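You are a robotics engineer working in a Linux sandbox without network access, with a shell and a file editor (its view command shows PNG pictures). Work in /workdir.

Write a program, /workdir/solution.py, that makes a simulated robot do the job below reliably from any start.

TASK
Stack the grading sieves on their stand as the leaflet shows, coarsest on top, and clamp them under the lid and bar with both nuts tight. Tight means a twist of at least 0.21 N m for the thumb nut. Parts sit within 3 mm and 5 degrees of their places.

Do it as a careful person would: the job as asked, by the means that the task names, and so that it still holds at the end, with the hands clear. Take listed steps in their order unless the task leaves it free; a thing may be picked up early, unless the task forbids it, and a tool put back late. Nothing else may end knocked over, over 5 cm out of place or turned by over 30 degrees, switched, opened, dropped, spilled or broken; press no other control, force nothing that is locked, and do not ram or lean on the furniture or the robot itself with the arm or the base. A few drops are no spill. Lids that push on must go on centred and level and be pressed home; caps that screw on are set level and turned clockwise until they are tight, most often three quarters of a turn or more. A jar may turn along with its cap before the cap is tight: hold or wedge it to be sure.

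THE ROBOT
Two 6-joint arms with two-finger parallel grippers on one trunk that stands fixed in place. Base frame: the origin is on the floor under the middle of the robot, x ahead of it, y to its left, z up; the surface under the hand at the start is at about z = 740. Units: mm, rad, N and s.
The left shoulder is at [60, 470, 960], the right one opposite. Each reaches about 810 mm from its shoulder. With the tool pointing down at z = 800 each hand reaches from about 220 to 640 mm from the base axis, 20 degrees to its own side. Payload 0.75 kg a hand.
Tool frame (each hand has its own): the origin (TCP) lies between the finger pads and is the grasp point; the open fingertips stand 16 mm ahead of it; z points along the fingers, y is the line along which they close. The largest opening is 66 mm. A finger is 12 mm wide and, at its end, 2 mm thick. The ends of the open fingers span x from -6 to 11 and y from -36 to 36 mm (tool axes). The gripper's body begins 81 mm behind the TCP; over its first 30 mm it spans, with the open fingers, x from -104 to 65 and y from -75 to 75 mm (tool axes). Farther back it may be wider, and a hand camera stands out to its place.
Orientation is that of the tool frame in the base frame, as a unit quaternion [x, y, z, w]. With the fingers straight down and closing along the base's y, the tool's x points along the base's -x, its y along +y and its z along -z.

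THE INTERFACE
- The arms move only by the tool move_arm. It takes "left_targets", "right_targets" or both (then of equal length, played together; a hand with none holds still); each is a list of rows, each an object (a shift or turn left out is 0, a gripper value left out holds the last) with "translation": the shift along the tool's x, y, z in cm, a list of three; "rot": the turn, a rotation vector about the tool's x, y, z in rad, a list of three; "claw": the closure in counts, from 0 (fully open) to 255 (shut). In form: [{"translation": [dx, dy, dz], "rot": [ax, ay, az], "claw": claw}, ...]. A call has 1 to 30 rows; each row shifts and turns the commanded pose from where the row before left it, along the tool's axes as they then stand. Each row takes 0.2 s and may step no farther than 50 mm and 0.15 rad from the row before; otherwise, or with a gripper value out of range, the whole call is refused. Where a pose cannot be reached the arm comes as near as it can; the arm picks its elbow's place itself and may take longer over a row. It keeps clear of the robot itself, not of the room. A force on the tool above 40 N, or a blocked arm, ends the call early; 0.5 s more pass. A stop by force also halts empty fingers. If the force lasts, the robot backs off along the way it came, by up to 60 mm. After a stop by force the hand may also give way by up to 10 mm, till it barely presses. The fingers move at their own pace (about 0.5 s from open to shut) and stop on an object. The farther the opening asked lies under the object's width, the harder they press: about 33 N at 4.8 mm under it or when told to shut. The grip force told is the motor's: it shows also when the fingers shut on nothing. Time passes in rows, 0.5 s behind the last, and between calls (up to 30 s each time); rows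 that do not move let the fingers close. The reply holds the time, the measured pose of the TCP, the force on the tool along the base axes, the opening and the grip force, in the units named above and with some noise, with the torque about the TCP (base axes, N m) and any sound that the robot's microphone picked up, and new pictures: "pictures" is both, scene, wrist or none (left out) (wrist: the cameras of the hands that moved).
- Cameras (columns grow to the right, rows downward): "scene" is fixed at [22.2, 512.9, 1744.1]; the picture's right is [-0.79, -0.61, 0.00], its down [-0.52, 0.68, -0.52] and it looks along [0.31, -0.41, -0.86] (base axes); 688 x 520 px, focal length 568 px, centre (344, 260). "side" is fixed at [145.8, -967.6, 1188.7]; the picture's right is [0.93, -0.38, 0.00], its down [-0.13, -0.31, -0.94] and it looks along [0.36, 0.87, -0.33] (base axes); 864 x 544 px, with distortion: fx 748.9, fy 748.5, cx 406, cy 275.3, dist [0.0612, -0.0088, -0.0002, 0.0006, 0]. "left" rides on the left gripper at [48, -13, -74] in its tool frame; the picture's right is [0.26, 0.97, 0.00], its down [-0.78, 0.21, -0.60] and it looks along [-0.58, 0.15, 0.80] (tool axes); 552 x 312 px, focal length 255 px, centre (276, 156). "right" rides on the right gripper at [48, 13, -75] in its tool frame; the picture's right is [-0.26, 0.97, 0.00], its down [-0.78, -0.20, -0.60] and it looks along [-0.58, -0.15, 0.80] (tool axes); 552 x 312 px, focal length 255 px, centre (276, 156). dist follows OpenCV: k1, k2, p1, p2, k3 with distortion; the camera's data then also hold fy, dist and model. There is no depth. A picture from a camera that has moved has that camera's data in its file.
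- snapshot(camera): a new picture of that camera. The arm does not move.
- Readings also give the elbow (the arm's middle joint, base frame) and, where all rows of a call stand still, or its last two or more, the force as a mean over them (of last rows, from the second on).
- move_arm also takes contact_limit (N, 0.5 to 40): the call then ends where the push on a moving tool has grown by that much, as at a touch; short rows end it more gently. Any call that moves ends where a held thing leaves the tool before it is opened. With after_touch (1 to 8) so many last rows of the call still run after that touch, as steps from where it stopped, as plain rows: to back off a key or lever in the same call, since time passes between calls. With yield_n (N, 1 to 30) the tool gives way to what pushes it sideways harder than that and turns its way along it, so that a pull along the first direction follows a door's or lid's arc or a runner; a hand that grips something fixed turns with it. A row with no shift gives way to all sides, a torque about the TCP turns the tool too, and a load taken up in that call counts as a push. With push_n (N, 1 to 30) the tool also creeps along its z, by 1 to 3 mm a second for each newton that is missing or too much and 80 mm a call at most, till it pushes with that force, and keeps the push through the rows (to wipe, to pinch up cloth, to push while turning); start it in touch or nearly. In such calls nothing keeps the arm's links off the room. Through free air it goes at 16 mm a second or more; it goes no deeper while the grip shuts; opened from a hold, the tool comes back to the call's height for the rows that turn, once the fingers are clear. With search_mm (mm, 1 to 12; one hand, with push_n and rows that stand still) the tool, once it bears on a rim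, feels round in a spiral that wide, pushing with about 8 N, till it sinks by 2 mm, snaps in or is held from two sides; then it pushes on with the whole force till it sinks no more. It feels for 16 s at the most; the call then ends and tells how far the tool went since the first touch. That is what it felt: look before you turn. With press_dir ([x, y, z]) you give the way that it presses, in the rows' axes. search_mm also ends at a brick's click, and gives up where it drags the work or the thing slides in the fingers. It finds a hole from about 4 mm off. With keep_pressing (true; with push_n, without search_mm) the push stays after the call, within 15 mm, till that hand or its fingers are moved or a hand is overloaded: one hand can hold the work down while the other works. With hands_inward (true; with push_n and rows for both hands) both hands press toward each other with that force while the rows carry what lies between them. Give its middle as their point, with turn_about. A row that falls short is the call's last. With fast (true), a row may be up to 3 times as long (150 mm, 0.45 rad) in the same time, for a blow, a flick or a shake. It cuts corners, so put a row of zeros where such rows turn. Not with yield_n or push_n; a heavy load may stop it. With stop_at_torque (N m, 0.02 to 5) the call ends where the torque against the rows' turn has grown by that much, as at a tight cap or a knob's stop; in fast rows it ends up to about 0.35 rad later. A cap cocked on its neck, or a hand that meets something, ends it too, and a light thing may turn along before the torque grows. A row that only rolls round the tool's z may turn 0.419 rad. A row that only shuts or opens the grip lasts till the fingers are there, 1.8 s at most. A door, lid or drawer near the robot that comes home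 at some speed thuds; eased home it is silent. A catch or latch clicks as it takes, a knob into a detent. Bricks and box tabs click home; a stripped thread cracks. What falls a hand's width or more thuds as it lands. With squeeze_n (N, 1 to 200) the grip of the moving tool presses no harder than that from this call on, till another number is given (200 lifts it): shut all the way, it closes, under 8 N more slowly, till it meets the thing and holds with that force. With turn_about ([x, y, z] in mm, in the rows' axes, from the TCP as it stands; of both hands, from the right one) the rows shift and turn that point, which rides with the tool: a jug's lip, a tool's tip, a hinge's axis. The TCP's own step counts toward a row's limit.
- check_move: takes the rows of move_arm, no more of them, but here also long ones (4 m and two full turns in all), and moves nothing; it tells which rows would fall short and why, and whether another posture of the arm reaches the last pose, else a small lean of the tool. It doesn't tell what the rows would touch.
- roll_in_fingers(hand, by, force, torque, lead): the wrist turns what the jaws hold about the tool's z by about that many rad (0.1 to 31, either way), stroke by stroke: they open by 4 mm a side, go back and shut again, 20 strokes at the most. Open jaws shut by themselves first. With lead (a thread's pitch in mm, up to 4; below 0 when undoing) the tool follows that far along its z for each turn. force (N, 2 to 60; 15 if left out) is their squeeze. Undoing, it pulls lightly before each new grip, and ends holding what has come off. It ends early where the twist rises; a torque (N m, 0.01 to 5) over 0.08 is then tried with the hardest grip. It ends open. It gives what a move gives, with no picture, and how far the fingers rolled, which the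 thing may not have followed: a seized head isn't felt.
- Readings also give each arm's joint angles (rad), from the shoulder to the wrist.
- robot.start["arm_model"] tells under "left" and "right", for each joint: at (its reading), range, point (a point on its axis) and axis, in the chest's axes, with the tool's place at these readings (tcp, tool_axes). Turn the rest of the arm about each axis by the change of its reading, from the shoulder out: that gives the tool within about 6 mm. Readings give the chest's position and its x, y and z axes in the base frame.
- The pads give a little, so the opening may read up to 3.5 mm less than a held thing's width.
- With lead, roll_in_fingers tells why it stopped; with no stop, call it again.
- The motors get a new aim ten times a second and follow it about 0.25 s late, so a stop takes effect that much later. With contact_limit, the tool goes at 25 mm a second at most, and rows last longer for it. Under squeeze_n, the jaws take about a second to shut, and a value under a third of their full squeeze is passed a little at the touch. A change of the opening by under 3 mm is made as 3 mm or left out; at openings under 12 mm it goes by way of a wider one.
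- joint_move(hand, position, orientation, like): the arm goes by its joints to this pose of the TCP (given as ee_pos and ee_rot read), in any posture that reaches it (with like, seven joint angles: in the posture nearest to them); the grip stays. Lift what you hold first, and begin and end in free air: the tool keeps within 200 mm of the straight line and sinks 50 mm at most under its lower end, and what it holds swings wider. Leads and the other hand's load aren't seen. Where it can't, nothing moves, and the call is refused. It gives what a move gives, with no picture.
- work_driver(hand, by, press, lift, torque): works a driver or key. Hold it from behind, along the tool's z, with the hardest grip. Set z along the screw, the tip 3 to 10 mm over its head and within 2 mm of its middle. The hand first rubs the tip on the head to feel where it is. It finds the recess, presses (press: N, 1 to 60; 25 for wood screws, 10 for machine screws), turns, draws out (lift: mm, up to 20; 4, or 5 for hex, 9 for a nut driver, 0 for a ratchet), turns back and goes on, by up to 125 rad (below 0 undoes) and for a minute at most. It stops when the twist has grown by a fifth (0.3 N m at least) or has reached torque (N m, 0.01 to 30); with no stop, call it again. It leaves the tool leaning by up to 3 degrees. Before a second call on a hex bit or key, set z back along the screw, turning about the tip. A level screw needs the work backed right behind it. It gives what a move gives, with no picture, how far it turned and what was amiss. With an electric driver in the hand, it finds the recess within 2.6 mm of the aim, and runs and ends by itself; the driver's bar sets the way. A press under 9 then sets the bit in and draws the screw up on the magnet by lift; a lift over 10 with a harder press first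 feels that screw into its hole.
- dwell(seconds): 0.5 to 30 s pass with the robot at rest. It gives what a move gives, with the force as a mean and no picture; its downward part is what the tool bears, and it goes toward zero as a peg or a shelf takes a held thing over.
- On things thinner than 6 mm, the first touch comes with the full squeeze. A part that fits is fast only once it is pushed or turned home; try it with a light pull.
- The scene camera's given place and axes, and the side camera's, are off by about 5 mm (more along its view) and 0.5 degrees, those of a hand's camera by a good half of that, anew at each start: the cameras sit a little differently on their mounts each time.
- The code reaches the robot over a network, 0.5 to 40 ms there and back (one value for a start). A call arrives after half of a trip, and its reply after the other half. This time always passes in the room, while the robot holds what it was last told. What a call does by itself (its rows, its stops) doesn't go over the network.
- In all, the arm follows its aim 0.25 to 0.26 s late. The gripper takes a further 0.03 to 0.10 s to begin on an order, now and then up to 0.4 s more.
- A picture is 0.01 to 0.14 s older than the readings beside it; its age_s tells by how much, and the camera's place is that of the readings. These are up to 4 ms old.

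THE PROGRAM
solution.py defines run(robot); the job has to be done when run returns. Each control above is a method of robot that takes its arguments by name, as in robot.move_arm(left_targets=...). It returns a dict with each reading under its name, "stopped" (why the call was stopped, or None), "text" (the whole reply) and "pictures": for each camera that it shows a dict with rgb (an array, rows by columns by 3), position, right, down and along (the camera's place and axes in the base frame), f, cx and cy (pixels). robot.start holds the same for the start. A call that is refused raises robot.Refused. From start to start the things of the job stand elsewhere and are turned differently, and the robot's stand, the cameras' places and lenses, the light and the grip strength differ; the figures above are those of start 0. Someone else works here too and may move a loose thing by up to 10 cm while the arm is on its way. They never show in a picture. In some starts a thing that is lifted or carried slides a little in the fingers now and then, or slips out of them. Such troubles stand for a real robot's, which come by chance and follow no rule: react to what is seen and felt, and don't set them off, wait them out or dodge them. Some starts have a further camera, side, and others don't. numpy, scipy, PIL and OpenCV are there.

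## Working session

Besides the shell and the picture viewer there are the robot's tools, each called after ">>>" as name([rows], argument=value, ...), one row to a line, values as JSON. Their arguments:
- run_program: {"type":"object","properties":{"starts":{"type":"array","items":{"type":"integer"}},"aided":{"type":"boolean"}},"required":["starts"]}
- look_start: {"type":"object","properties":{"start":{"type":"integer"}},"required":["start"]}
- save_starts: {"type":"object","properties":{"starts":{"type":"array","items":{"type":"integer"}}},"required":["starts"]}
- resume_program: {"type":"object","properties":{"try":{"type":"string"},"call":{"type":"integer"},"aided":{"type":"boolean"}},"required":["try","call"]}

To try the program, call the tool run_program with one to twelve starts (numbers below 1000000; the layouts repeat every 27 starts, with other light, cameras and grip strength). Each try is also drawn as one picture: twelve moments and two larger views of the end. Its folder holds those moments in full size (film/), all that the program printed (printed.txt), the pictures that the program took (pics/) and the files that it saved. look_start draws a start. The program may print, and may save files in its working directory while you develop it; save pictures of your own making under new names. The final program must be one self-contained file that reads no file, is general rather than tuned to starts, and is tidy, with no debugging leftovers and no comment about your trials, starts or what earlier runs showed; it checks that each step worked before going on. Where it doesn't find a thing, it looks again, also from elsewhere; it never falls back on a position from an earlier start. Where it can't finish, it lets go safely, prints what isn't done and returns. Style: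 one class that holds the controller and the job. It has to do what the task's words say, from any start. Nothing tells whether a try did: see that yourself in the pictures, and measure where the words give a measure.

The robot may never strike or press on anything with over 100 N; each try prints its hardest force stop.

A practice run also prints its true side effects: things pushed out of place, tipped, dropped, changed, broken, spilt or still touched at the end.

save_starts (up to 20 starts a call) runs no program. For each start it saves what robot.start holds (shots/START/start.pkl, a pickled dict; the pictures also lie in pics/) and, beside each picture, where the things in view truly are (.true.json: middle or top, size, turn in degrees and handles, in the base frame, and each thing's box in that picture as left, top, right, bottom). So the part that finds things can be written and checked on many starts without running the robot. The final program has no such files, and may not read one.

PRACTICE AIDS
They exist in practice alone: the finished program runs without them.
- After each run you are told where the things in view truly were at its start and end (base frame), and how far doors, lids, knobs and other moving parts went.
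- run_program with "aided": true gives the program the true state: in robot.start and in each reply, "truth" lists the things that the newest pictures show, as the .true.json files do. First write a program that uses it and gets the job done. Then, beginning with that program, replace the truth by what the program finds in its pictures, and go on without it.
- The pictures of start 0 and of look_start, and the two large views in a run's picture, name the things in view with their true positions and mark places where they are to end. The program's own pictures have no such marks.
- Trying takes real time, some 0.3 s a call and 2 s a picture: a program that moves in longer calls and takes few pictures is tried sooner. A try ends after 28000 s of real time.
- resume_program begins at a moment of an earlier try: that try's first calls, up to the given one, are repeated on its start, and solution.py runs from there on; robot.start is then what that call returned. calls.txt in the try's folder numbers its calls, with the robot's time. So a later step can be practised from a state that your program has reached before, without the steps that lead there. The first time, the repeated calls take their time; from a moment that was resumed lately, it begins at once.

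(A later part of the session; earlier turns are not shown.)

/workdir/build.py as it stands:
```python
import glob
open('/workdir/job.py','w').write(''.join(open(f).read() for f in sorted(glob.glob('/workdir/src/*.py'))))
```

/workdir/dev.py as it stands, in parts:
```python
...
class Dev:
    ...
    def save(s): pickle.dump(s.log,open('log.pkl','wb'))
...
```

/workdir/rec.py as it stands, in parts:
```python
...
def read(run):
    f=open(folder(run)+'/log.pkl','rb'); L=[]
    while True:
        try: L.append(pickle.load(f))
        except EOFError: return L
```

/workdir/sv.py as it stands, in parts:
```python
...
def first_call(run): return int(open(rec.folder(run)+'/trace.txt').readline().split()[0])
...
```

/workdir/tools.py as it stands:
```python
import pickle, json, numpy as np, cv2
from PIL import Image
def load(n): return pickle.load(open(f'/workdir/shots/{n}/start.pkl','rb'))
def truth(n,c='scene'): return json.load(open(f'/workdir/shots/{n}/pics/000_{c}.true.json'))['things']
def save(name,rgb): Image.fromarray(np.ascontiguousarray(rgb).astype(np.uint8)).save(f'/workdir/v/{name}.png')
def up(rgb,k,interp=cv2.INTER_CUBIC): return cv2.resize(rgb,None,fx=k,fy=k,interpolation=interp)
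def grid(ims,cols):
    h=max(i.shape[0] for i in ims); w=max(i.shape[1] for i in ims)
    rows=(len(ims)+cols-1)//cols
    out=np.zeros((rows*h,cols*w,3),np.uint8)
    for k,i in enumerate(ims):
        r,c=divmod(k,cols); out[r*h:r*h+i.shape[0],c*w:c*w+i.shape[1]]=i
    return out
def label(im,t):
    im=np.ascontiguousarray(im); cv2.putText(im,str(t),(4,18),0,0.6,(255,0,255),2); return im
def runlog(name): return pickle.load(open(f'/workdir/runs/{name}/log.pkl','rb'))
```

```bash
cd /workdir; for d in runs/014_start*; do echo $d $(stat -c '%w' $d | cut -c12-19) $(stat -c '%y' $d/log.pkl | cut -c12-19) $(stat -c '%y' $d/film.png | cut -c12-19) $(tail -1 $d/printed.txt); done; ps aux --sort=-%cpu | head -5; df -h /workdir | tail -1; du -sh runs; free -g
```

```text
runs/014_start27 04:36:17 04:36:54 00:00:00 real 36 s cpu 0 s
runs/014_start28 04:35:57 04:36:35 00:00:00 real 37 s cpu 0 s
runs/014_start29 04:35:57 04:36:35 00:00:00 real 37 s cpu 0 s
runs/014_start30 04:36:17 04:36:54 00:00:00 real 36 s cpu 0 s
runs/014_start31 04:36:18 04:36:54 00:00:00 real 35 s cpu 0 s
runs/014_start32 04:36:37 04:37:10 00:00:00 real 33 s cpu 0 s
runs/014_start33 04:35:57 04:36:33 00:00:00 real 35 s cpu 0 s
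runs/014_start34 04:35:58 04:36:35 00:00:00 real 36 s cpu 0 s
runs/014_start35 04:36:17 04:36:54 00:00:00 real 35 s cpu 0 s
runs/014_start36 04:36:38 04:37:12 00:00:00 real 34 s cpu 0 s
runs/014_start37 04:36:38 04:37:12 00:00:00 real 34 s cpu 1 s
runs/014_start39 04:36:37 04:37:11 00:00:00 real 34 s cpu 0 s
USER       PID %CPU %MEM    VSZ   RSS TTY      STAT START   TIME COMMAND
root         1  0.3  0.3  65496 13480 ?        S<Ll 03:42   0:37 /process_api --firecracker-init --addr 0.0.0.0:2024 --max-ws-buffer-size 32768 --block-local-connections --log-vsock-port 5002 --control-vsock-port 5001 --listen-vsock-port 2024 --tcp-readiness-only --auth-required
root      1931  0.2  0.0      0     0 ?        I    04:28   0:20 [kdamond.0]
root      2520  0.0  0.0      0     0 ?        I    04:50   0:01 [kworker/0:1-events]
/dev/vda        252G  3.0G   79G   4% /
1.3G	runs
               total        used        free      shared  buff/cache   available
Mem:               3           0           3           0           0           3
Swap:              0           0           0
```

```bash
cd /workdir; grep checkpoint runs/018_start0/trace.txt | cut -c1-80; cat runs/018_start0/calls.txt | head -5; cat sv.py; cat t5.py
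```

```text
  46   80.6  checkpoint survey
  63  135.8   checkpoint shift
  84  168.0   checkpoint shift
 101  194.1   checkpoint shift
 115  221.4   checkpoint pull
 132  254.0   checkpoint pull
 149  285.1   checkpoint pull
 152  291.8  checkpoint draw_stand
 177  332.3   checkpoint bring
 196  352.2  checkpoint mount
 220  394.7   checkpoint bring
 235  411.3  checkpoint mount
 260  456.6   checkpoint bring
 268  466.2  checkpoint mount
 291  509.3   checkpoint bring
 299  519.6  checkpoint mount
 322  563.1   checkpoint bring
 337  578.8  checkpoint mount
 360  622.2   checkpoint bring
 375  638.1  checkpoint mount
 396  671.7   checkpoint bring
 407  685.5  checkpoint mount
 435  732.1   checkpoint bring
 444  743.4  checkpoint mount
 466  777.4   checkpoint bring
 553  887.7   checkpoint bring
 576  910.7  checkpoint mount
 595  945.8   checkpoint bring
1 3.6 s move_arm
2 5.7 s move_arm
3 6.4 s joint_move
4 8.1 s move_arm
5 8.9 s move_arm
"show sights: python sv.py run zoom half call[:name] ...   cyan = guess, magenta = result"
from vt import *
import pickle, zlib
def sights(run):
    f=open(rec.folder(run)+'/sights.pkl','rb'); S=[]
    while True:
        try: S.append(pickle.load(f))
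        except EOFError: return S
def first_call(run): return int(open(rec.folder(run)+'/trace.txt').readline().split()[0])
def kindpart(name,kind): return SimpleNamespace(name=name,kind=kind)
def rebuild(run,L,s,v=None):
    n,name,kind,eye,axes,free,guess,res=s
    i=n-first_call(run)
    while not L[i][2].get('pictures'): i-=1
    cam=min(L[i][2]['pictures'],key=lambda c:np.linalg.norm(L[i][2]['pictures'][c]['position']-eye))
    if v is None:
        v=V(L[0][2] if 'left' in L[0][2]['pictures'] and 'right' in L[0][2]['pictures'] else tools.load(0))
    if 'left_width' in L[i][2]: v.now=L[i][2]
    w=v.develop(L[i][2],cam); w.eye,w.axes=eye,axes; w.free=np.frombuffer(zlib.decompress(free),'u1').reshape(w.free.shape); w.truth=L[i][2].get('truth',[]); w.raw=L[i][2]['pictures'][cam]['rgb']
    return v,w
def show(v,w,part,poses,k,half,text='',gain=1.0):
    im=np.clip(up(w.raw,k)*gain,0,255).astype('u1'); c,_=cv2.findContours(up(w.free,k,cv2.INTER_NEAREST),cv2.RETR_LIST,cv2.CHAIN_APPROX_NONE); cv2.drawContours(im,c,-1,(255,255,0),1)
    for p,col in zip(poses,[(0,255,255),(255,0,255),(0,255,0)]):
        if p is not None: overlay(v,w,part,SimpleNamespace(place=p[0],axes=p[1]),im,k,col)
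    if half:
        u=v.project(w,poses[0][0]+8*UP)[0]; u=np.clip(u,half,np.array([552,312])-half).astype(int); im=im[(u[1]-half)*k:(u[1]+half)*k,(u[0]-half)*k:(u[0]+half)*k]
    return label(im.copy(),text)
if __name__=='__main__':
    run,k,half=sys.argv[1],int(sys.argv[2]),int(sys.argv[3]); L=rec.read(run); S=sights(run); ims=[]
    import os
    for a in sys.argv[4:]:
        n,_,name=a.partition(':')
        for s in [s for s in S if s[0]==int(n) and name in s[1]][-1:]:
            if 1:
                v,w=rebuild(run,L,s); ims.append(show(v,w,kindpart(*s[1:3]),s[6:8],k,half,f'{n} {s[1]}',float(os.environ.get('GAIN',1))))
    save('a',grid(ims,max(1,min(len(ims),(1700 if half else 2300)//ims[0].shape[1]))))
from dev import *
from tools import *
def allthings(n):
    T={}
    for c in ['scene','side','left','right']:
        for t in truth(n,c): T[(t['name'],tuple(t['centre']))]=t
    return list(T.values())
if __name__=='__main__':
  for n in range(27):
    T=allthings(n); st=[t for t in T if t['name']=='sieve stand'][0]; B=sorted([t for t in T if t['name']=='parts board'],key=lambda t:-t['centre'][1]); lf=([t for t in T if t['name']=='leaflet']+[dict(centre=[0,0])])[0]
    c=np.array(st['centre'][:2]); a=np.radians(st['yaw']); u=np.array([np.cos(a),np.sin(a)])*72
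    dl=[np.linalg.norm(c+k*u-SH['left'][:2]) for k in (1,-1)]; dr=[np.linalg.norm(c+k*u-SH['right'][:2]) for k in (1,-1)]
    gap=[(t['name'].split()[-1],*[int(v) for v in t['centre'][:2]]) for t in T if t['name'] not in('parts board','sieve stand','leaflet') and t['foot_top_z'][0]<746]
    print(n,c.astype(int),int(st['yaw']),'L',np.int32(dl),'R',np.int32(dr),[(*map(int,b['centre'][:2]),) for b in B],np.int32(lf['centre'][:2]),*gap,len(T))
```

```bash
cd /workdir; grep -v -E "set_fingers|travel" runs/019_start0/trace.txt | tail -42 | cut -c1-170; ls runs/019_start0/pics | tail -30 | tr '\n' ' '; cat vt.py | head -60
```

```text
 503  859.6   sight bar [409.4   4.8 969.7] d[-0.  -0.6 -0.2] t0.6 y82.5 m0.68 s0.25 err[-1.6  2.7 -3.3] T0/-98.0
 503  859.6  held [ 3.4 -0.1 14.1] [ 0.1 18.1  0.4] w 25.2
 504  859.6  STOPPED stopped in row 2 (right hand): it sank and bears again, or is held from two sides; the commanded pose is now the measured one
 505  876.5   sight bar [408.5   5.  942.5] d[ 0.1 -0.1  0.3] t1.7 y82.1 m0.62 s0.24 err[-1.7  3.  -3.5] T1/-98.0
 505  876.5   sight bar [408.4   5.  942.8] d[-0.  -0.1  0.6] t1.5 y82.0 m0.65 s0.25 err[-1.8  3.  -3.2] T1/-98.0
 505  876.5  held [ 3.4 -0.2 13.8] [-0.  18.5  0.1] w 25.2
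 506  878.3  let_go 
 509  881.9  sight bar [408.2   5.4 938.4] d[-1.1  0.7 -7. ] t0.0 y82.2 m0.88 s0.53 err[-1.8  4.4 -2.6] T0/-98.0
 509  881.9  sight bar [408.3   6.6 937.8] d[-1.   1.9 -7.6] t0.5 y82.2 m0.88 s0.53 err[-1.7  5.6 -3.2] T0/-98.0
 509  881.9  see_support first nut plan(left lean 0 strain 0.4)
 514  892.7   sight bar [409.7   0.3 938.4] d[ 1.  -1.3 -0.1] t0.1 y81.6 m0.69 s0.40 err[-0.3 -0.7 -2.6] T0/-98.0
 514  892.7  take first nut plan(left lean 0 strain 0.4)
 517  899.4   sight first nut [523.3 340.9 749.8] d[0.4 0.6 1.8] t0.0 y89.9 m0.89 s0.89 err[ 1.3 -2.1  1.8] T0/-66.0
 517  899.4   sight first nut [523.3 341.1 750. ] d[0.5 0.8 1.5] t1.2 y89.9 m0.89 s0.89 err[ 1.3 -2.1  2. ] T0/-66.0
 519  902.0   sight first nut [523.1 340.  748.6] d[-0.2 -0.9  0.6] t0.1 y89.9 m0.91 s0.91 err[ 1.1 -3.   0.6] T0/-66.0
 519  902.0   sight first nut [523.3 340.3 748.4] d[ 0.  -0.6 -1.3] t1.9 y89.9 m0.93 s0.93 err[ 1.2 -2.9  0.4] T0/-66.0
 519  902.0   grasp first nut plan(left lean 0 strain 0.4) 45
 521  903.8    settle True 2 miss [-1.5 -0.7  1.7] [0.2 0.  0.4] F [ 2.7 -0.9  1.8]
 522  904.9    settle True 0 miss [-0.5 -0.7  0.8] [-0.1  0.   0.2] F [1.8 0.2 3.3]
 525  908.4     sight first nut [524.2 340.  790.9] d[ 1.2  0.8 -1.1] t2.9 y90.0 m0.87 s0.59 err[ 1.1 -3.4 -1.1] T1/-65.0
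 525  908.4    held [-0.1 -1.2 19.8] [ 0.6 -2.6 -0.2] w 30.0
 525  908.4  bring first nut
 527  914.1    sight first nut [337.1  84.5 995.3] d[ 0.1 -0.  -0.1] t0.3 y-7.7 m0.73 s0.47 err[-0.9 -1.4 -0.7] T2/-163.0
 527  914.1    sight first nut [336.5  84.7 995.8] d[-0.6  0.1  0.4] t3.0 y-7.7 m0.74 s0.48 err[-1.1 -1.4 -0.2] T2/-163.0
 527  914.1   held [-0.2 -1.2 19.9] [ 0.6 -2.6 -0.2] w 30.0
 529  917.8  checkpoint bring real 1357
 537  923.9  settle False 8 miss [-0.1 -0.  -0.1] [-0.2 -0.  -0. ] F [ 4.2 -3.4 -3.3]
 538  924.6   sight first nut [420.3  71.6 971. ] d[ 0.  -0.  -0.1] t0.2 y-7.6 m0.74 s0.48 err[-0.7 -1.4 -2. ] T2/-163.0
 538  924.6   sight first nut [420.6  71.6 970.9] d[ 0.3  0.  -0.2] t1.7 y-7.6 m0.77 s0.49 err[-0.7 -1.4 -2.1] T2/-163.0
 538  924.6  held [-0.2 -1.2 20. ] [ 0.6 -2.6 -0.2] w 30.0
 539  924.6  STOPPED stopped in row 2 (left hand): it sank and bears again, or is held from two sides; the commanded pose is now the measured one
 540  931.6   sight first nut [418.8  70.9 956.2] d[0.1 0.  0.1] t0.7 y-7.6 m0.66 s0.42 err[-1.1 -1.1 -1.8] T0/-161.0
 540  931.6   sight first nut [418.6  71.  956.7] d[-0.   0.1  0.6] t1.5 y-7.5 m0.65 s0.42 err[-1.3 -0.8 -1.3] T0/-161.0
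 540  931.6  held [-0.3 -1.2 19.8] [ 0.6 -2.7 -0.2] w 30.0
 544  936.1  settle True 2 miss [-0.6  0.7 -1.7] [-0.4  1.  -0.3] F [-12.   13.5  -4.9]
 545  936.8   sight first nut [424.1  70.3 972.3] d[-0.1 -0.   0.1] t1.2 y-7.4 m0.64 s0.41 err[-0.1 -1.7 -1.7] T2/-161.0
 545  936.8   sight first nut [424.7  70.3 972.4] d[ 0.5 -0.1  0.2] t5.2 y-7.4 m0.77 s0.49 err[-0.1 -1.7 -1.6] T2/-161.0
 545  936.8  held [-0.8 -1.2 19.6] [ 0.9 -6.9 -0.2] w 30.0
 546  936.8  STOPPED stopped in row 2 (left hand): it sank and bears again, or is held from two sides; the commanded pose is now the measured one
 547  946.0   sight first nut NONE
 547  946.0   sight first nut NONE
 547  946.0  held [-0.8 -1.2 19.6] [ 0.9 -6.9 -0.2] w 30.0
539_right.json 539_right.png 544_right.json 544_right.png 547_right.json 547_right.png 554_right.json 554_right.png 556_right.json 556_right.png 560_right.json 560_right.png 565_left.json 565_left.png 569_left.json 569_left.png 571_left.json 571_left.png 577_left.json 577_left.png 579_left.json 579_left.png 590_left.json 590_left.png 592_left.json 592_left.png 597_left.json 597_left.png 599_left.json 599_left.png "vision test bench"
import rec, tools, time, sys
from tools import save, grid, label, up
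exec(open('/workdir/build.py').read()); exec(compile(open('/workdir/job.py').read(),'/workdir/job.py','exec')); np.set_printoptions(suppress=True,precision=1,linewidth=200)
V=lambda start: SieveStacker(SimpleNamespace(start=start))
COL=np.array([[40,90,60],[220,180,130],[128,128,128],[150,60,200],[40,80,230],[0,220,0],[240,220,0],[255,130,0],[230,0,0]],'u1')
def views_of(run):
    L=rec.read(run); v=V(L[0][2]); out=[]
    for n,k,r in L:
        if 'left_width' in r: v.now=r
        for c in r['pictures']:
            if c!='side': w=v.develop(r,c); w.name=c; out.append(w)
    T={(t['name'],tuple(t['centre'])):t for n,k,r in L for t in r.get('truth',[])}
    return v,out,list(T.values())
def overlay(v,view,part,pose,im,k,col=(255,0,255)):
    for t,o in outlines(part,pose.axes.T@(view.eye-pose.place)):
        for u in (v.project(view,o[:,0]@pose.axes.T+pose.place)[0]+.5)*k-.5:
            if abs(u).max()<5000: cv2.circle(im,tuple(int(round(a)) for a in u),0 if k<2 else 1,col,-1)
HALF=dict(sieve=14.5,pan=14.5,lid=12.5,bar=5,nut=8,stand=114.5)
def error(T,part):
    if part.place is None: return None
    c=part.place+HALF[part.kind]*(part.axes[:,2] if part.kind!='stand' else UP)
    T=[t for t in T if t['name'].split()[-1]==part.kind]
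    if not T: return None
    t=min(T,key=lambda t:apart(t['centre'],c)); return c-t['centre'],t
def roomimage(v):
    r=v.room; im=np.zeros(r.inside.shape+(3,),'u1'); im[r.inside>0]=(40,90,60); im[r.on_board>0]=(220,180,130); im[r.taken]//=2; im[...,2]=np.where(r.height>0,(r.height-740).clip(0,255),im[...,2]); im[r.walls<0]=(90,0,0)
    cells=np.dstack([GRID_X,GRID_Y])
    for p in v.things(): im[prism_gap(cells,footprint(p))[...,0]<0]=COL[LABELS.index(p.name)] if p.kind=='sieve' else (255,255,255) if p.kind!='nut' else (255,0,255)
    return im[::-1,::-1]
```

```bash
cd /workdir; cat > t21.py <<'E'
from vt import *
import sv
run=sys.argv[1]; L=rec.read(run); f=sv.first_call(run); ims=[]
print(f,len(L))
for n in map(int,sys.argv[2:]):
    r=L[n-f][2]
    for c in r['pictures']:
        ims.append(label(up(r['pictures'][c]['rgb'],2).copy(),f'{n} {c}'))
save('a',grid(ims,2))
E
python t21.py 019 514 527 538 540
```

```text
466 82
```

View /workdir/v/a.png

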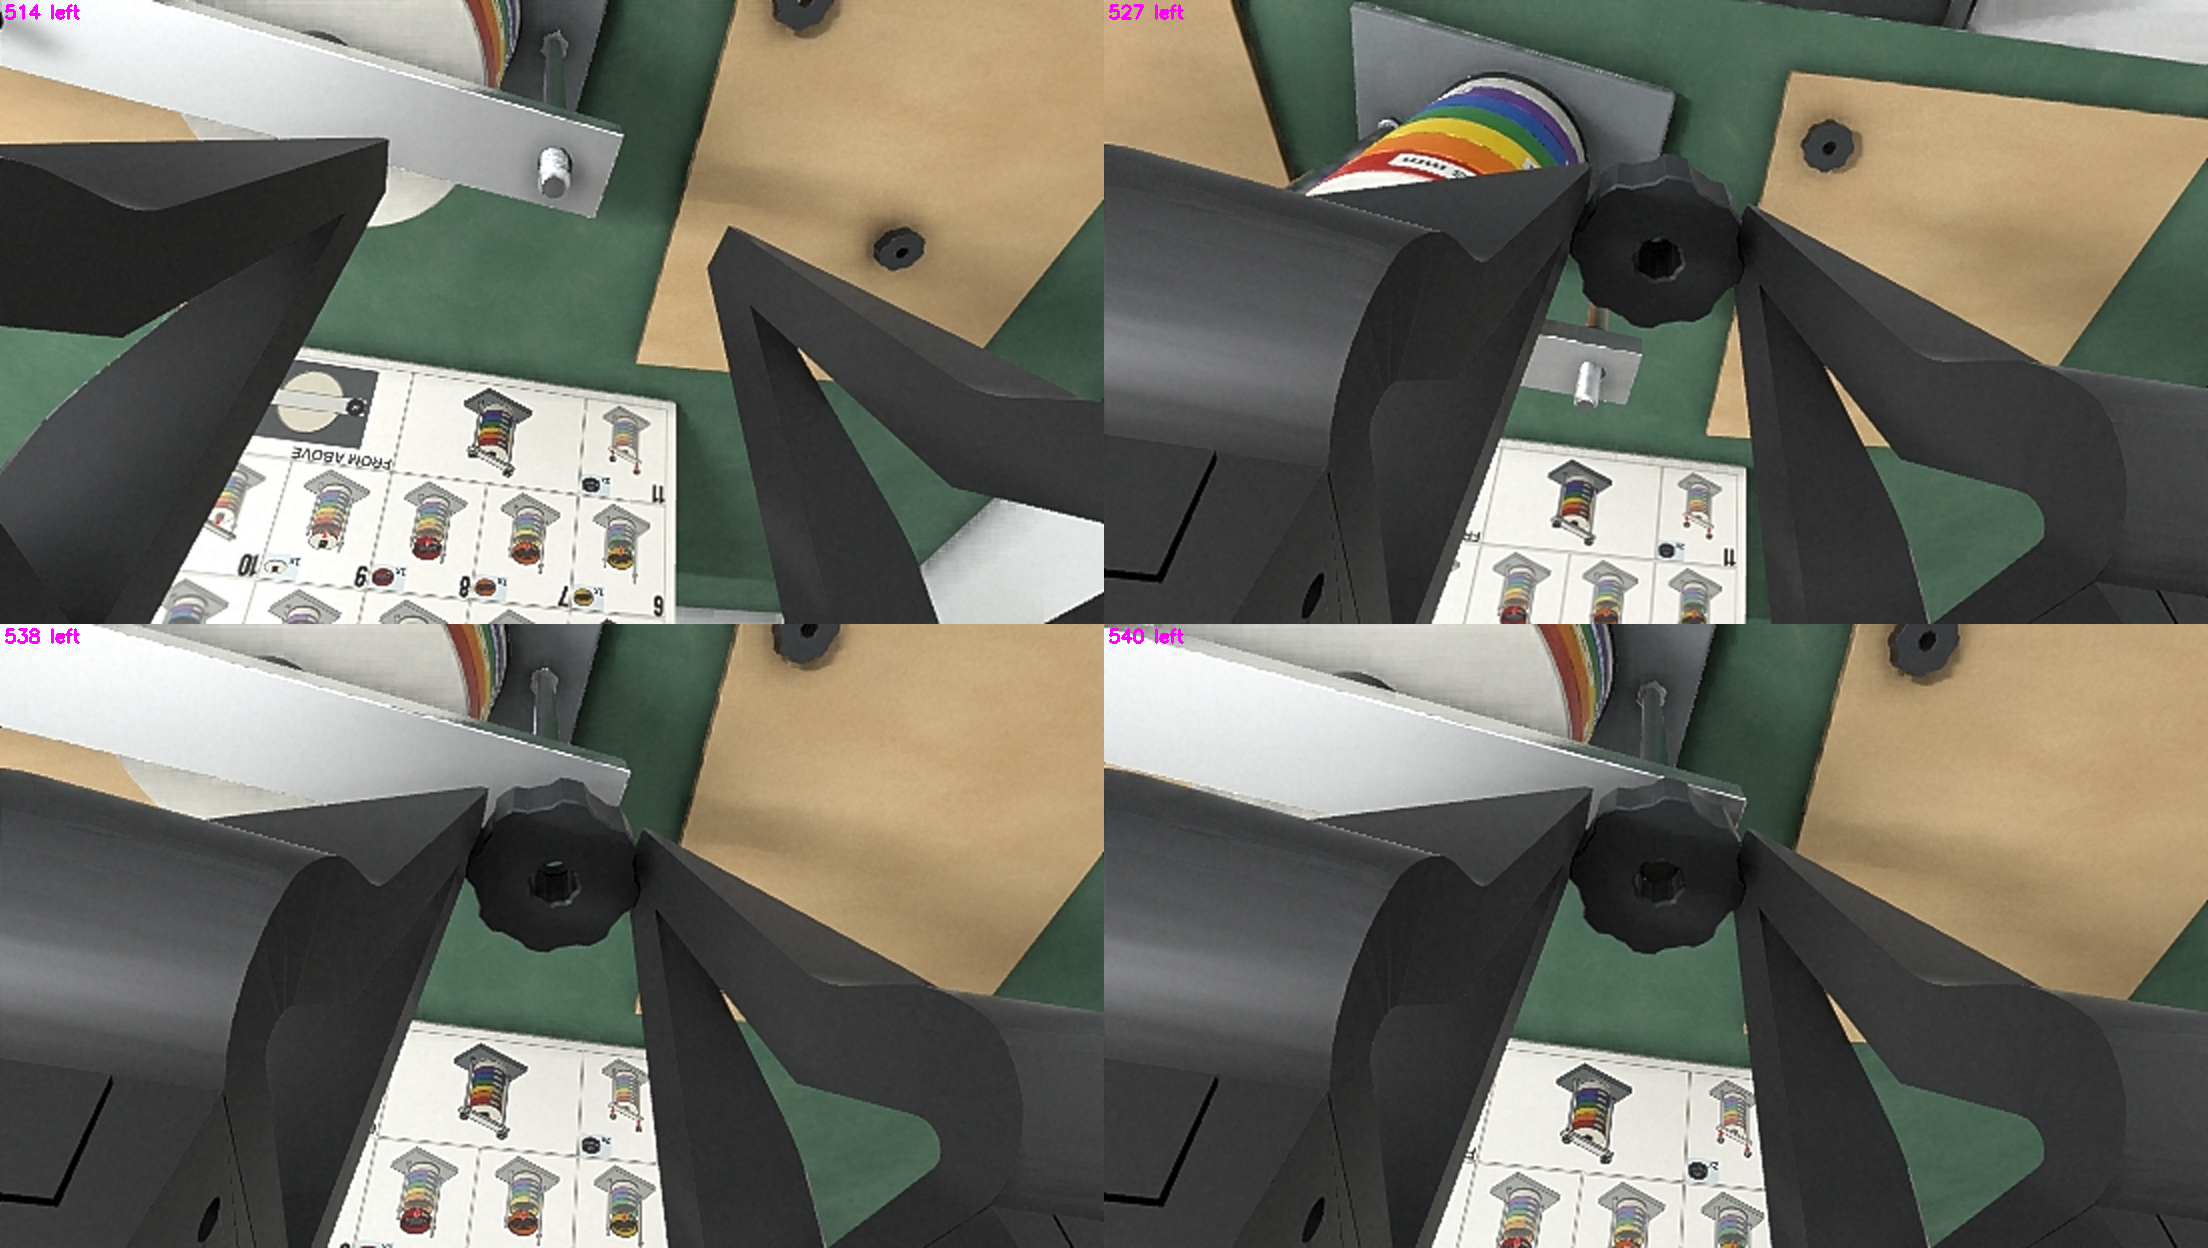

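```bash
cd /workdir; cat runs/019_start0/solution.py; python - <<'E'
import rec
L=rec.read('019')
for i,(n,k,r) in enumerate(L):
    if 'search_mm' in k: print(466+i,{a:b for a,b in k.items() if 'targets' not in a}); print(r['text'][:420].replace('\n',' | ')); print()
E
```

```text
import sys; sys.path.insert(0,'/workdir')
import rec, numpy as np, time, pickle
def do(j,m):
    R=j.robot; UP=m.UP
    for a in j.arms: a.offset=np.zeros(3)
    j.arms[0].offset=np.array([0,-5.5,3.]); j.observer=j.arms[1]
    def true(k,near): 
        T=[t for t in R.truth if t['name'].endswith(k)]
        if not T: return None
        t=min(T,key=lambda t:np.linalg.norm(t['centre']-near)); return t['centre'],t['tilt'],t['yaw']
    def sync(arm):
        arm.aim,arm.sent,arm.sense=j.reading(arm),j.read_pose(arm),np.zeros(6)
    def trial(part,axes,off,first=False,**kw):
        arm=j.held.arm; seat=j.seat(part); d=m.DEPTH[part.kind]
        j.align(seat+off+(d+4)*UP,axes,1.0); j.check_hold(); a=true(part.kind,seat); t0=j.now['t']; r0=time.time()
        j.send(arm,[m.STILL]*2,press_dir=list(-j.pose(arm)[1][2]),**kw); txt=j.now['text'].split('chest axes')[1].split('\n',1)[-1]; F=j.now[arm.name+'_ft_force']; dt=j.now['t']-t0; dr=time.time()-r0
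        p1=j.read_pose(arm)[0]; j.check_hold()
        print(part.kind,off,'from',a,'to',true(part.kind,seat),'stand',true('stand',seat),'dt %.0f real %.0f'%(dt,dr),F,'over %.1f'%(j.held_pose().place[2]-seat[2]),txt[:260 if first else 150],flush=True)
        return j.held_pose().place[2]-seat[2]
    def back(part,axes):
        arm=j.held.arm; sync(arm); p=j.held_pose().place; j.slide(arm,*j.tool_for(p*[1,1,0]+(j.seat(part)[2]+m.DEPTH[part.kind]+14)*UP,axes),6.0)
        print('   lifted to %.1f'%(j.held_pose().place[2]-j.seat(part)[2]-m.DEPTH[part.kind]),j.held_pose().place-p)
        j.now=R.joint_move(hand=arm.name,position=list(arm.sent[0]),like=list(np.insert(arm.aim,2,0)),orientation=list(m.Rotation.from_matrix(arm.sent[1]).as_quat()))
    def series(part,axes,offs):
        for k,off in enumerate(offs):
            o=trial(part,axes,np.array(off,float),k==0,push_n=5,search_mm=5)
            if k>=len(offs)-2 and o<m.DEPTH[part.kind]-6: break
            back(part,axes)
        sync(j.held.arm); arm=j.held.arm
        j.slide(arm,*j.tool_for(j.held_pose().place*[1,1,0]+(j.seat(part)[2]-1)*UP,axes),4.0)
        fit=j.sight_lying(j.let_go(),part,part); print('released',true(part.kind,j.seat(part)),fit and fit.place-j.seat(part))
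        part.place,part.axes,part.seated=j.seat(part),m.turn(2,m.heading((fit or part).axes[:,0])),True
        pickle.dump({k:v for k,v in vars(j).items() if k not in('robot','now')},open('state_%d.pkl'%R.n,'wb'))
    bar=j.layers[-1]; axes=max(j.spins(bar,j.stand.axes),key=lambda a:a[:,0]@j.held_pose().axes[:,0])
    series(bar,axes,[(0,0,0),(3,-2,0),(-3,-3,0),(0,-6,0),(0,-2.5,0),(0,-2,0)])
    for nut,offs in zip(j.nuts,([(0,0,0),(3,0,0),(-2,3,0),(0,-3.5,0),(0,0,0),(0,0,0)],[(0,0,0)]*2)):
        j.choose_stud(nut); plan=j.plan_mount(nut); j.see_support(nut,plan); j.take(nut,plan); j.bring(nut,plan.axes)
        series(nut,plan.axes,offs); j.tighten(nut)
def run(robot): rec.run(robot,do,('018',466))
468 {'press_dir': [np.float64(0.3220354259859862), np.float64(-0.007531307079911486), np.float64(0.9466976623102502)], 'push_n': 5, 'search_mm': 5}
t: 784.6 | left_ee_pos: [298.3, 410.1, 1039.8] | left_ee_rot: [0.137, 0.99, 0.012, -0.001] | left_ft_force: [0.2, 0.2, 0.0] | left_mean force: [0.34, 0.02, -0.05] | left_moment: [0.0, 0.0, -0.05] | left_width: 30.0 | left_grip_force: 0.0 | left_joint angles: [0.265, -0.368, 0.0, 2.012, -0.024, 1.503, -0.01] | left_elbow: [9.1, 483.9, 1260.9] | right_ee_pos: [409.2, 1.6, 953.6] | right_ee_rot: [-0.665, 0.726, 0.09, 0.151] | right_ft_force: [

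475 {'press_dir': [np.float64(0.3491955620306017), np.float64(0.0003426032498888378), np.float64(0.9370498076842796)], 'push_n': 5, 'search_mm': 5}
t: 808.3 | left_ee_pos: [298.2, 410.1, 1039.9] | left_ee_rot: [0.137, 0.99, 0.012, 0.0] | left_ft_force: [0.1, 0.8, 1.3] | left_mean force: [0.25, -0.03, 0.01] | left_moment: [0.06, 0.0, 0.02] | left_width: 30.0 | left_grip_force: 0.1 | left_joint angles: [0.265, -0.37, 0.0, 2.012, -0.024, 1.503, -0.01] | left_elbow: [9.1, 483.9, 1260.9] | right_ee_pos: [414.7, -3.8, 976.4] | right_ee_rot: [-0.664, 0.726, 0.089, 0.155] | right_ft_force: [5.

488 {'press_dir': [np.float64(0.3673641907994986), np.float64(-0.01237402318881499), np.float64(0.9299948574418851)], 'push_n': 5, 'search_mm': 5}
t: 826.9 | left_ee_pos: [298.2, 410.1, 1039.9] | left_ee_rot: [0.137, 0.99, 0.012, 0.0] | left_ft_force: [0.5, 0.4, 0.2] | left_mean force: [0.0, 0.08, -0.08] | left_moment: [0.03, -0.01, -0.03] | left_width: 30.0 | left_grip_force: 0.0 | left_joint angles: [0.265, -0.37, 0.0, 2.012, -0.024, 1.503, -0.01] | left_elbow: [9.1, 483.9, 1260.9] | right_ee_pos: [407.3, 1.7, 953.1] | right_ee_rot: [-0.661, 0.725, 0.101, 0.164] | right_ft_force: [2

495 {'press_dir': [np.float64(0.3111245699606372), np.float64(0.005436626480278491), np.float64(0.9503535894914705)], 'push_n': 5, 'search_mm': 5}
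t: 852.0 | left_ee_pos: [298.2, 410.1, 1039.9] | left_ee_rot: [0.137, 0.99, 0.012, 0.0] | left_ft_force: [-0.3, 0.7, -0.2] | left_mean force: [0.08, 0.02, -0.01] | left_moment: [0.01, -0.02, -0.01] | left_width: 30.0 | left_grip_force: 0.0 | left_joint angles: [0.265, -0.37, 0.0, 2.012, -0.024, 1.503, -0.009] | left_elbow: [9.1, 483.9, 1260.9] | right_ee_pos: [408.0, 1.6, 953.6] | right_ee_rot: [-0.667, 0.729, 0.069, 0.138] | right_ft_force

504 {'press_dir': [np.float64(0.31830725633424256), np.float64(0.004243076988702501), np.float64(0.947978104632504)], 'push_n': 5, 'search_mm': 5}
t: 875.8 | left_ee_pos: [298.2, 410.1, 1039.9] | left_ee_rot: [0.137, 0.99, 0.012, 0.0] | left_ft_force: [0.8, -0.5, 0.0] | left_mean force: [0.07, 0.0, 0.03] | left_moment: [-0.02, -0.03, -0.03] | left_width: 30.0 | left_grip_force: 0.0 | left_joint angles: [0.265, -0.37, 0.0, 2.012, -0.024, 1.503, -0.009] | left_elbow: [9.1, 483.9, 1260.9] | right_ee_pos: [409.0, 3.4, 953.5] | right_ee_rot: [-0.664, 0.731, 0.067, 0.144] | right_ft_force: 

539 {'press_dir': [np.float64(-0.04517049663468768), np.float64(-0.013718661909344312), np.float64(0.9988850907632933)], 'push_n': 5, 'search_mm': 5}
t: 930.9 | left_ee_pos: [419.5, 72.9, 978.2] | left_ee_rot: [0.076, 0.997, 0.014, -0.022] | left_ft_force: [11.9, -12.5, 8.8] | left_mean force: [3.79, -4.33, 6.55] | left_moment: [0.39, 0.21, -0.03] | left_width: 30.0 | left_grip_force: 32.6 | left_joint angles: [0.831, 0.75, 0.0, 0.689, 0.01, 1.752, 0.681] | left_elbow: [226.9, 286.9, 1139.0] | right_ee_pos: [305.0, -415.9, 1037.4] | right_ee_rot: [-0.145, 0.989, -0.025, 0.018] | right_ft

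546 {'press_dir': [np.float64(-0.02940035844448942), np.float64(-0.018688592696333498), np.float64(0.9993929934847281)], 'push_n': 5, 'search_mm': 5}
t: 945.3 | left_ee_pos: [432.6, 69.5, 983.7] | left_ee_rot: [0.069, 0.998, 0.01, 0.003] | left_ft_force: [9.2, -9.7, 5.7] | left_mean force: [0.8, -1.14, 8.38] | left_moment: [0.23, 0.12, 0.03] | left_width: 30.0 | left_grip_force: 32.6 | left_joint angles: [0.829, 0.78, 0.0, 0.614, -0.019, 1.756, 0.686] | left_elbow: [231.0, 283.2, 1131.1] | right_ee_pos: [304.9, -416.0, 1037.5] | right_ee_rot: [-0.145, 0.989, -0.025, 0.018] | right_ft_for
```

```bash
cd /workdir; grep -n "\.chroma" src/*.py; cat t10.py; cat ed.py; cat build.py; cat > /tmp/mem.py <<'E'
import sys; sys.path.insert(0,'/workdir')
import resource, runpy
sys.argv=['t10.py','014_start27']; runpy.run_path('t10.py',run_name='__main__'); print(resource.getrusage(resource.RUSAGE_SELF).ru_maxrss/1024)
E
python /tmp/mem.py | tail -3; free -m
```

```text
src/d_vision.py:12:        smooth = cv2.GaussianBlur(view.chroma, (0, 0), 0.5)
from vt import *
ims=[]
for s in sys.argv[1:]:
    t0=time.process_time(); v,W,T=views_of(s); H=[w for w in W if w.arm][2:]
    v.understand(H,[w for w in W if not w.arm][-1:])
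    print(s,'n',[sum(x.view.arm is a for x in v.sightings) for a in v.arms],'miss',np.percentile([x.miss for x in v.sightings],[50,90,100]),'cpu %.1f'%(time.process_time()-t0))
    print('   ',*[p.name[:3]+(str(np.round(error(T,p)[0]).astype(int)) if error(T,p) else ' NONE') for p in [v.stand]+v.parts])
    ims.append(label(roomimage(v).copy(),s))
save('a',grid(ims,3))
def sub(p,*pairs):
    p='/workdir/src/'+p; s=open(p).read()
    for a,b in zip(pairs[::2],pairs[1::2]):
        assert s.count(a)==1,(a,s.count(a)); s=s.replace(a,b)
    open(p,'w').write(s)
def between(p,a,b,new):
    p='/workdir/src/'+p; s=open(p).read(); assert s.count(a)==1,(a,s.count(a)); i=s.index(a); j=s.index(b,i+1) if b else len(s)
    open(p,'w').write(s[:i]+new+s[j:])
import glob
open('/workdir/job.py','w').write(''.join(open(f).read() for f in sorted(glob.glob('/workdir/src/*.py'))))
014_start27 n [32, 34] miss [1.1 1.7 2.1] cpu 47.7
    sta[-2  1  0] pan[-1  2  1] pur[-1 -2  1] blu[0 3 1] gre[-2 -3  0] yel[-1  1  1] ora[-2 -1  1] red[-2 -1  0] lid[0 3 1] bar[-1  2  0] fir[-2  0  0] sec[-2  1  0]
349.546875
               total        used        free      shared  buff/cache   available
Mem:            3984         395        3510          13         301        3589
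Swap:              0           0           0
```

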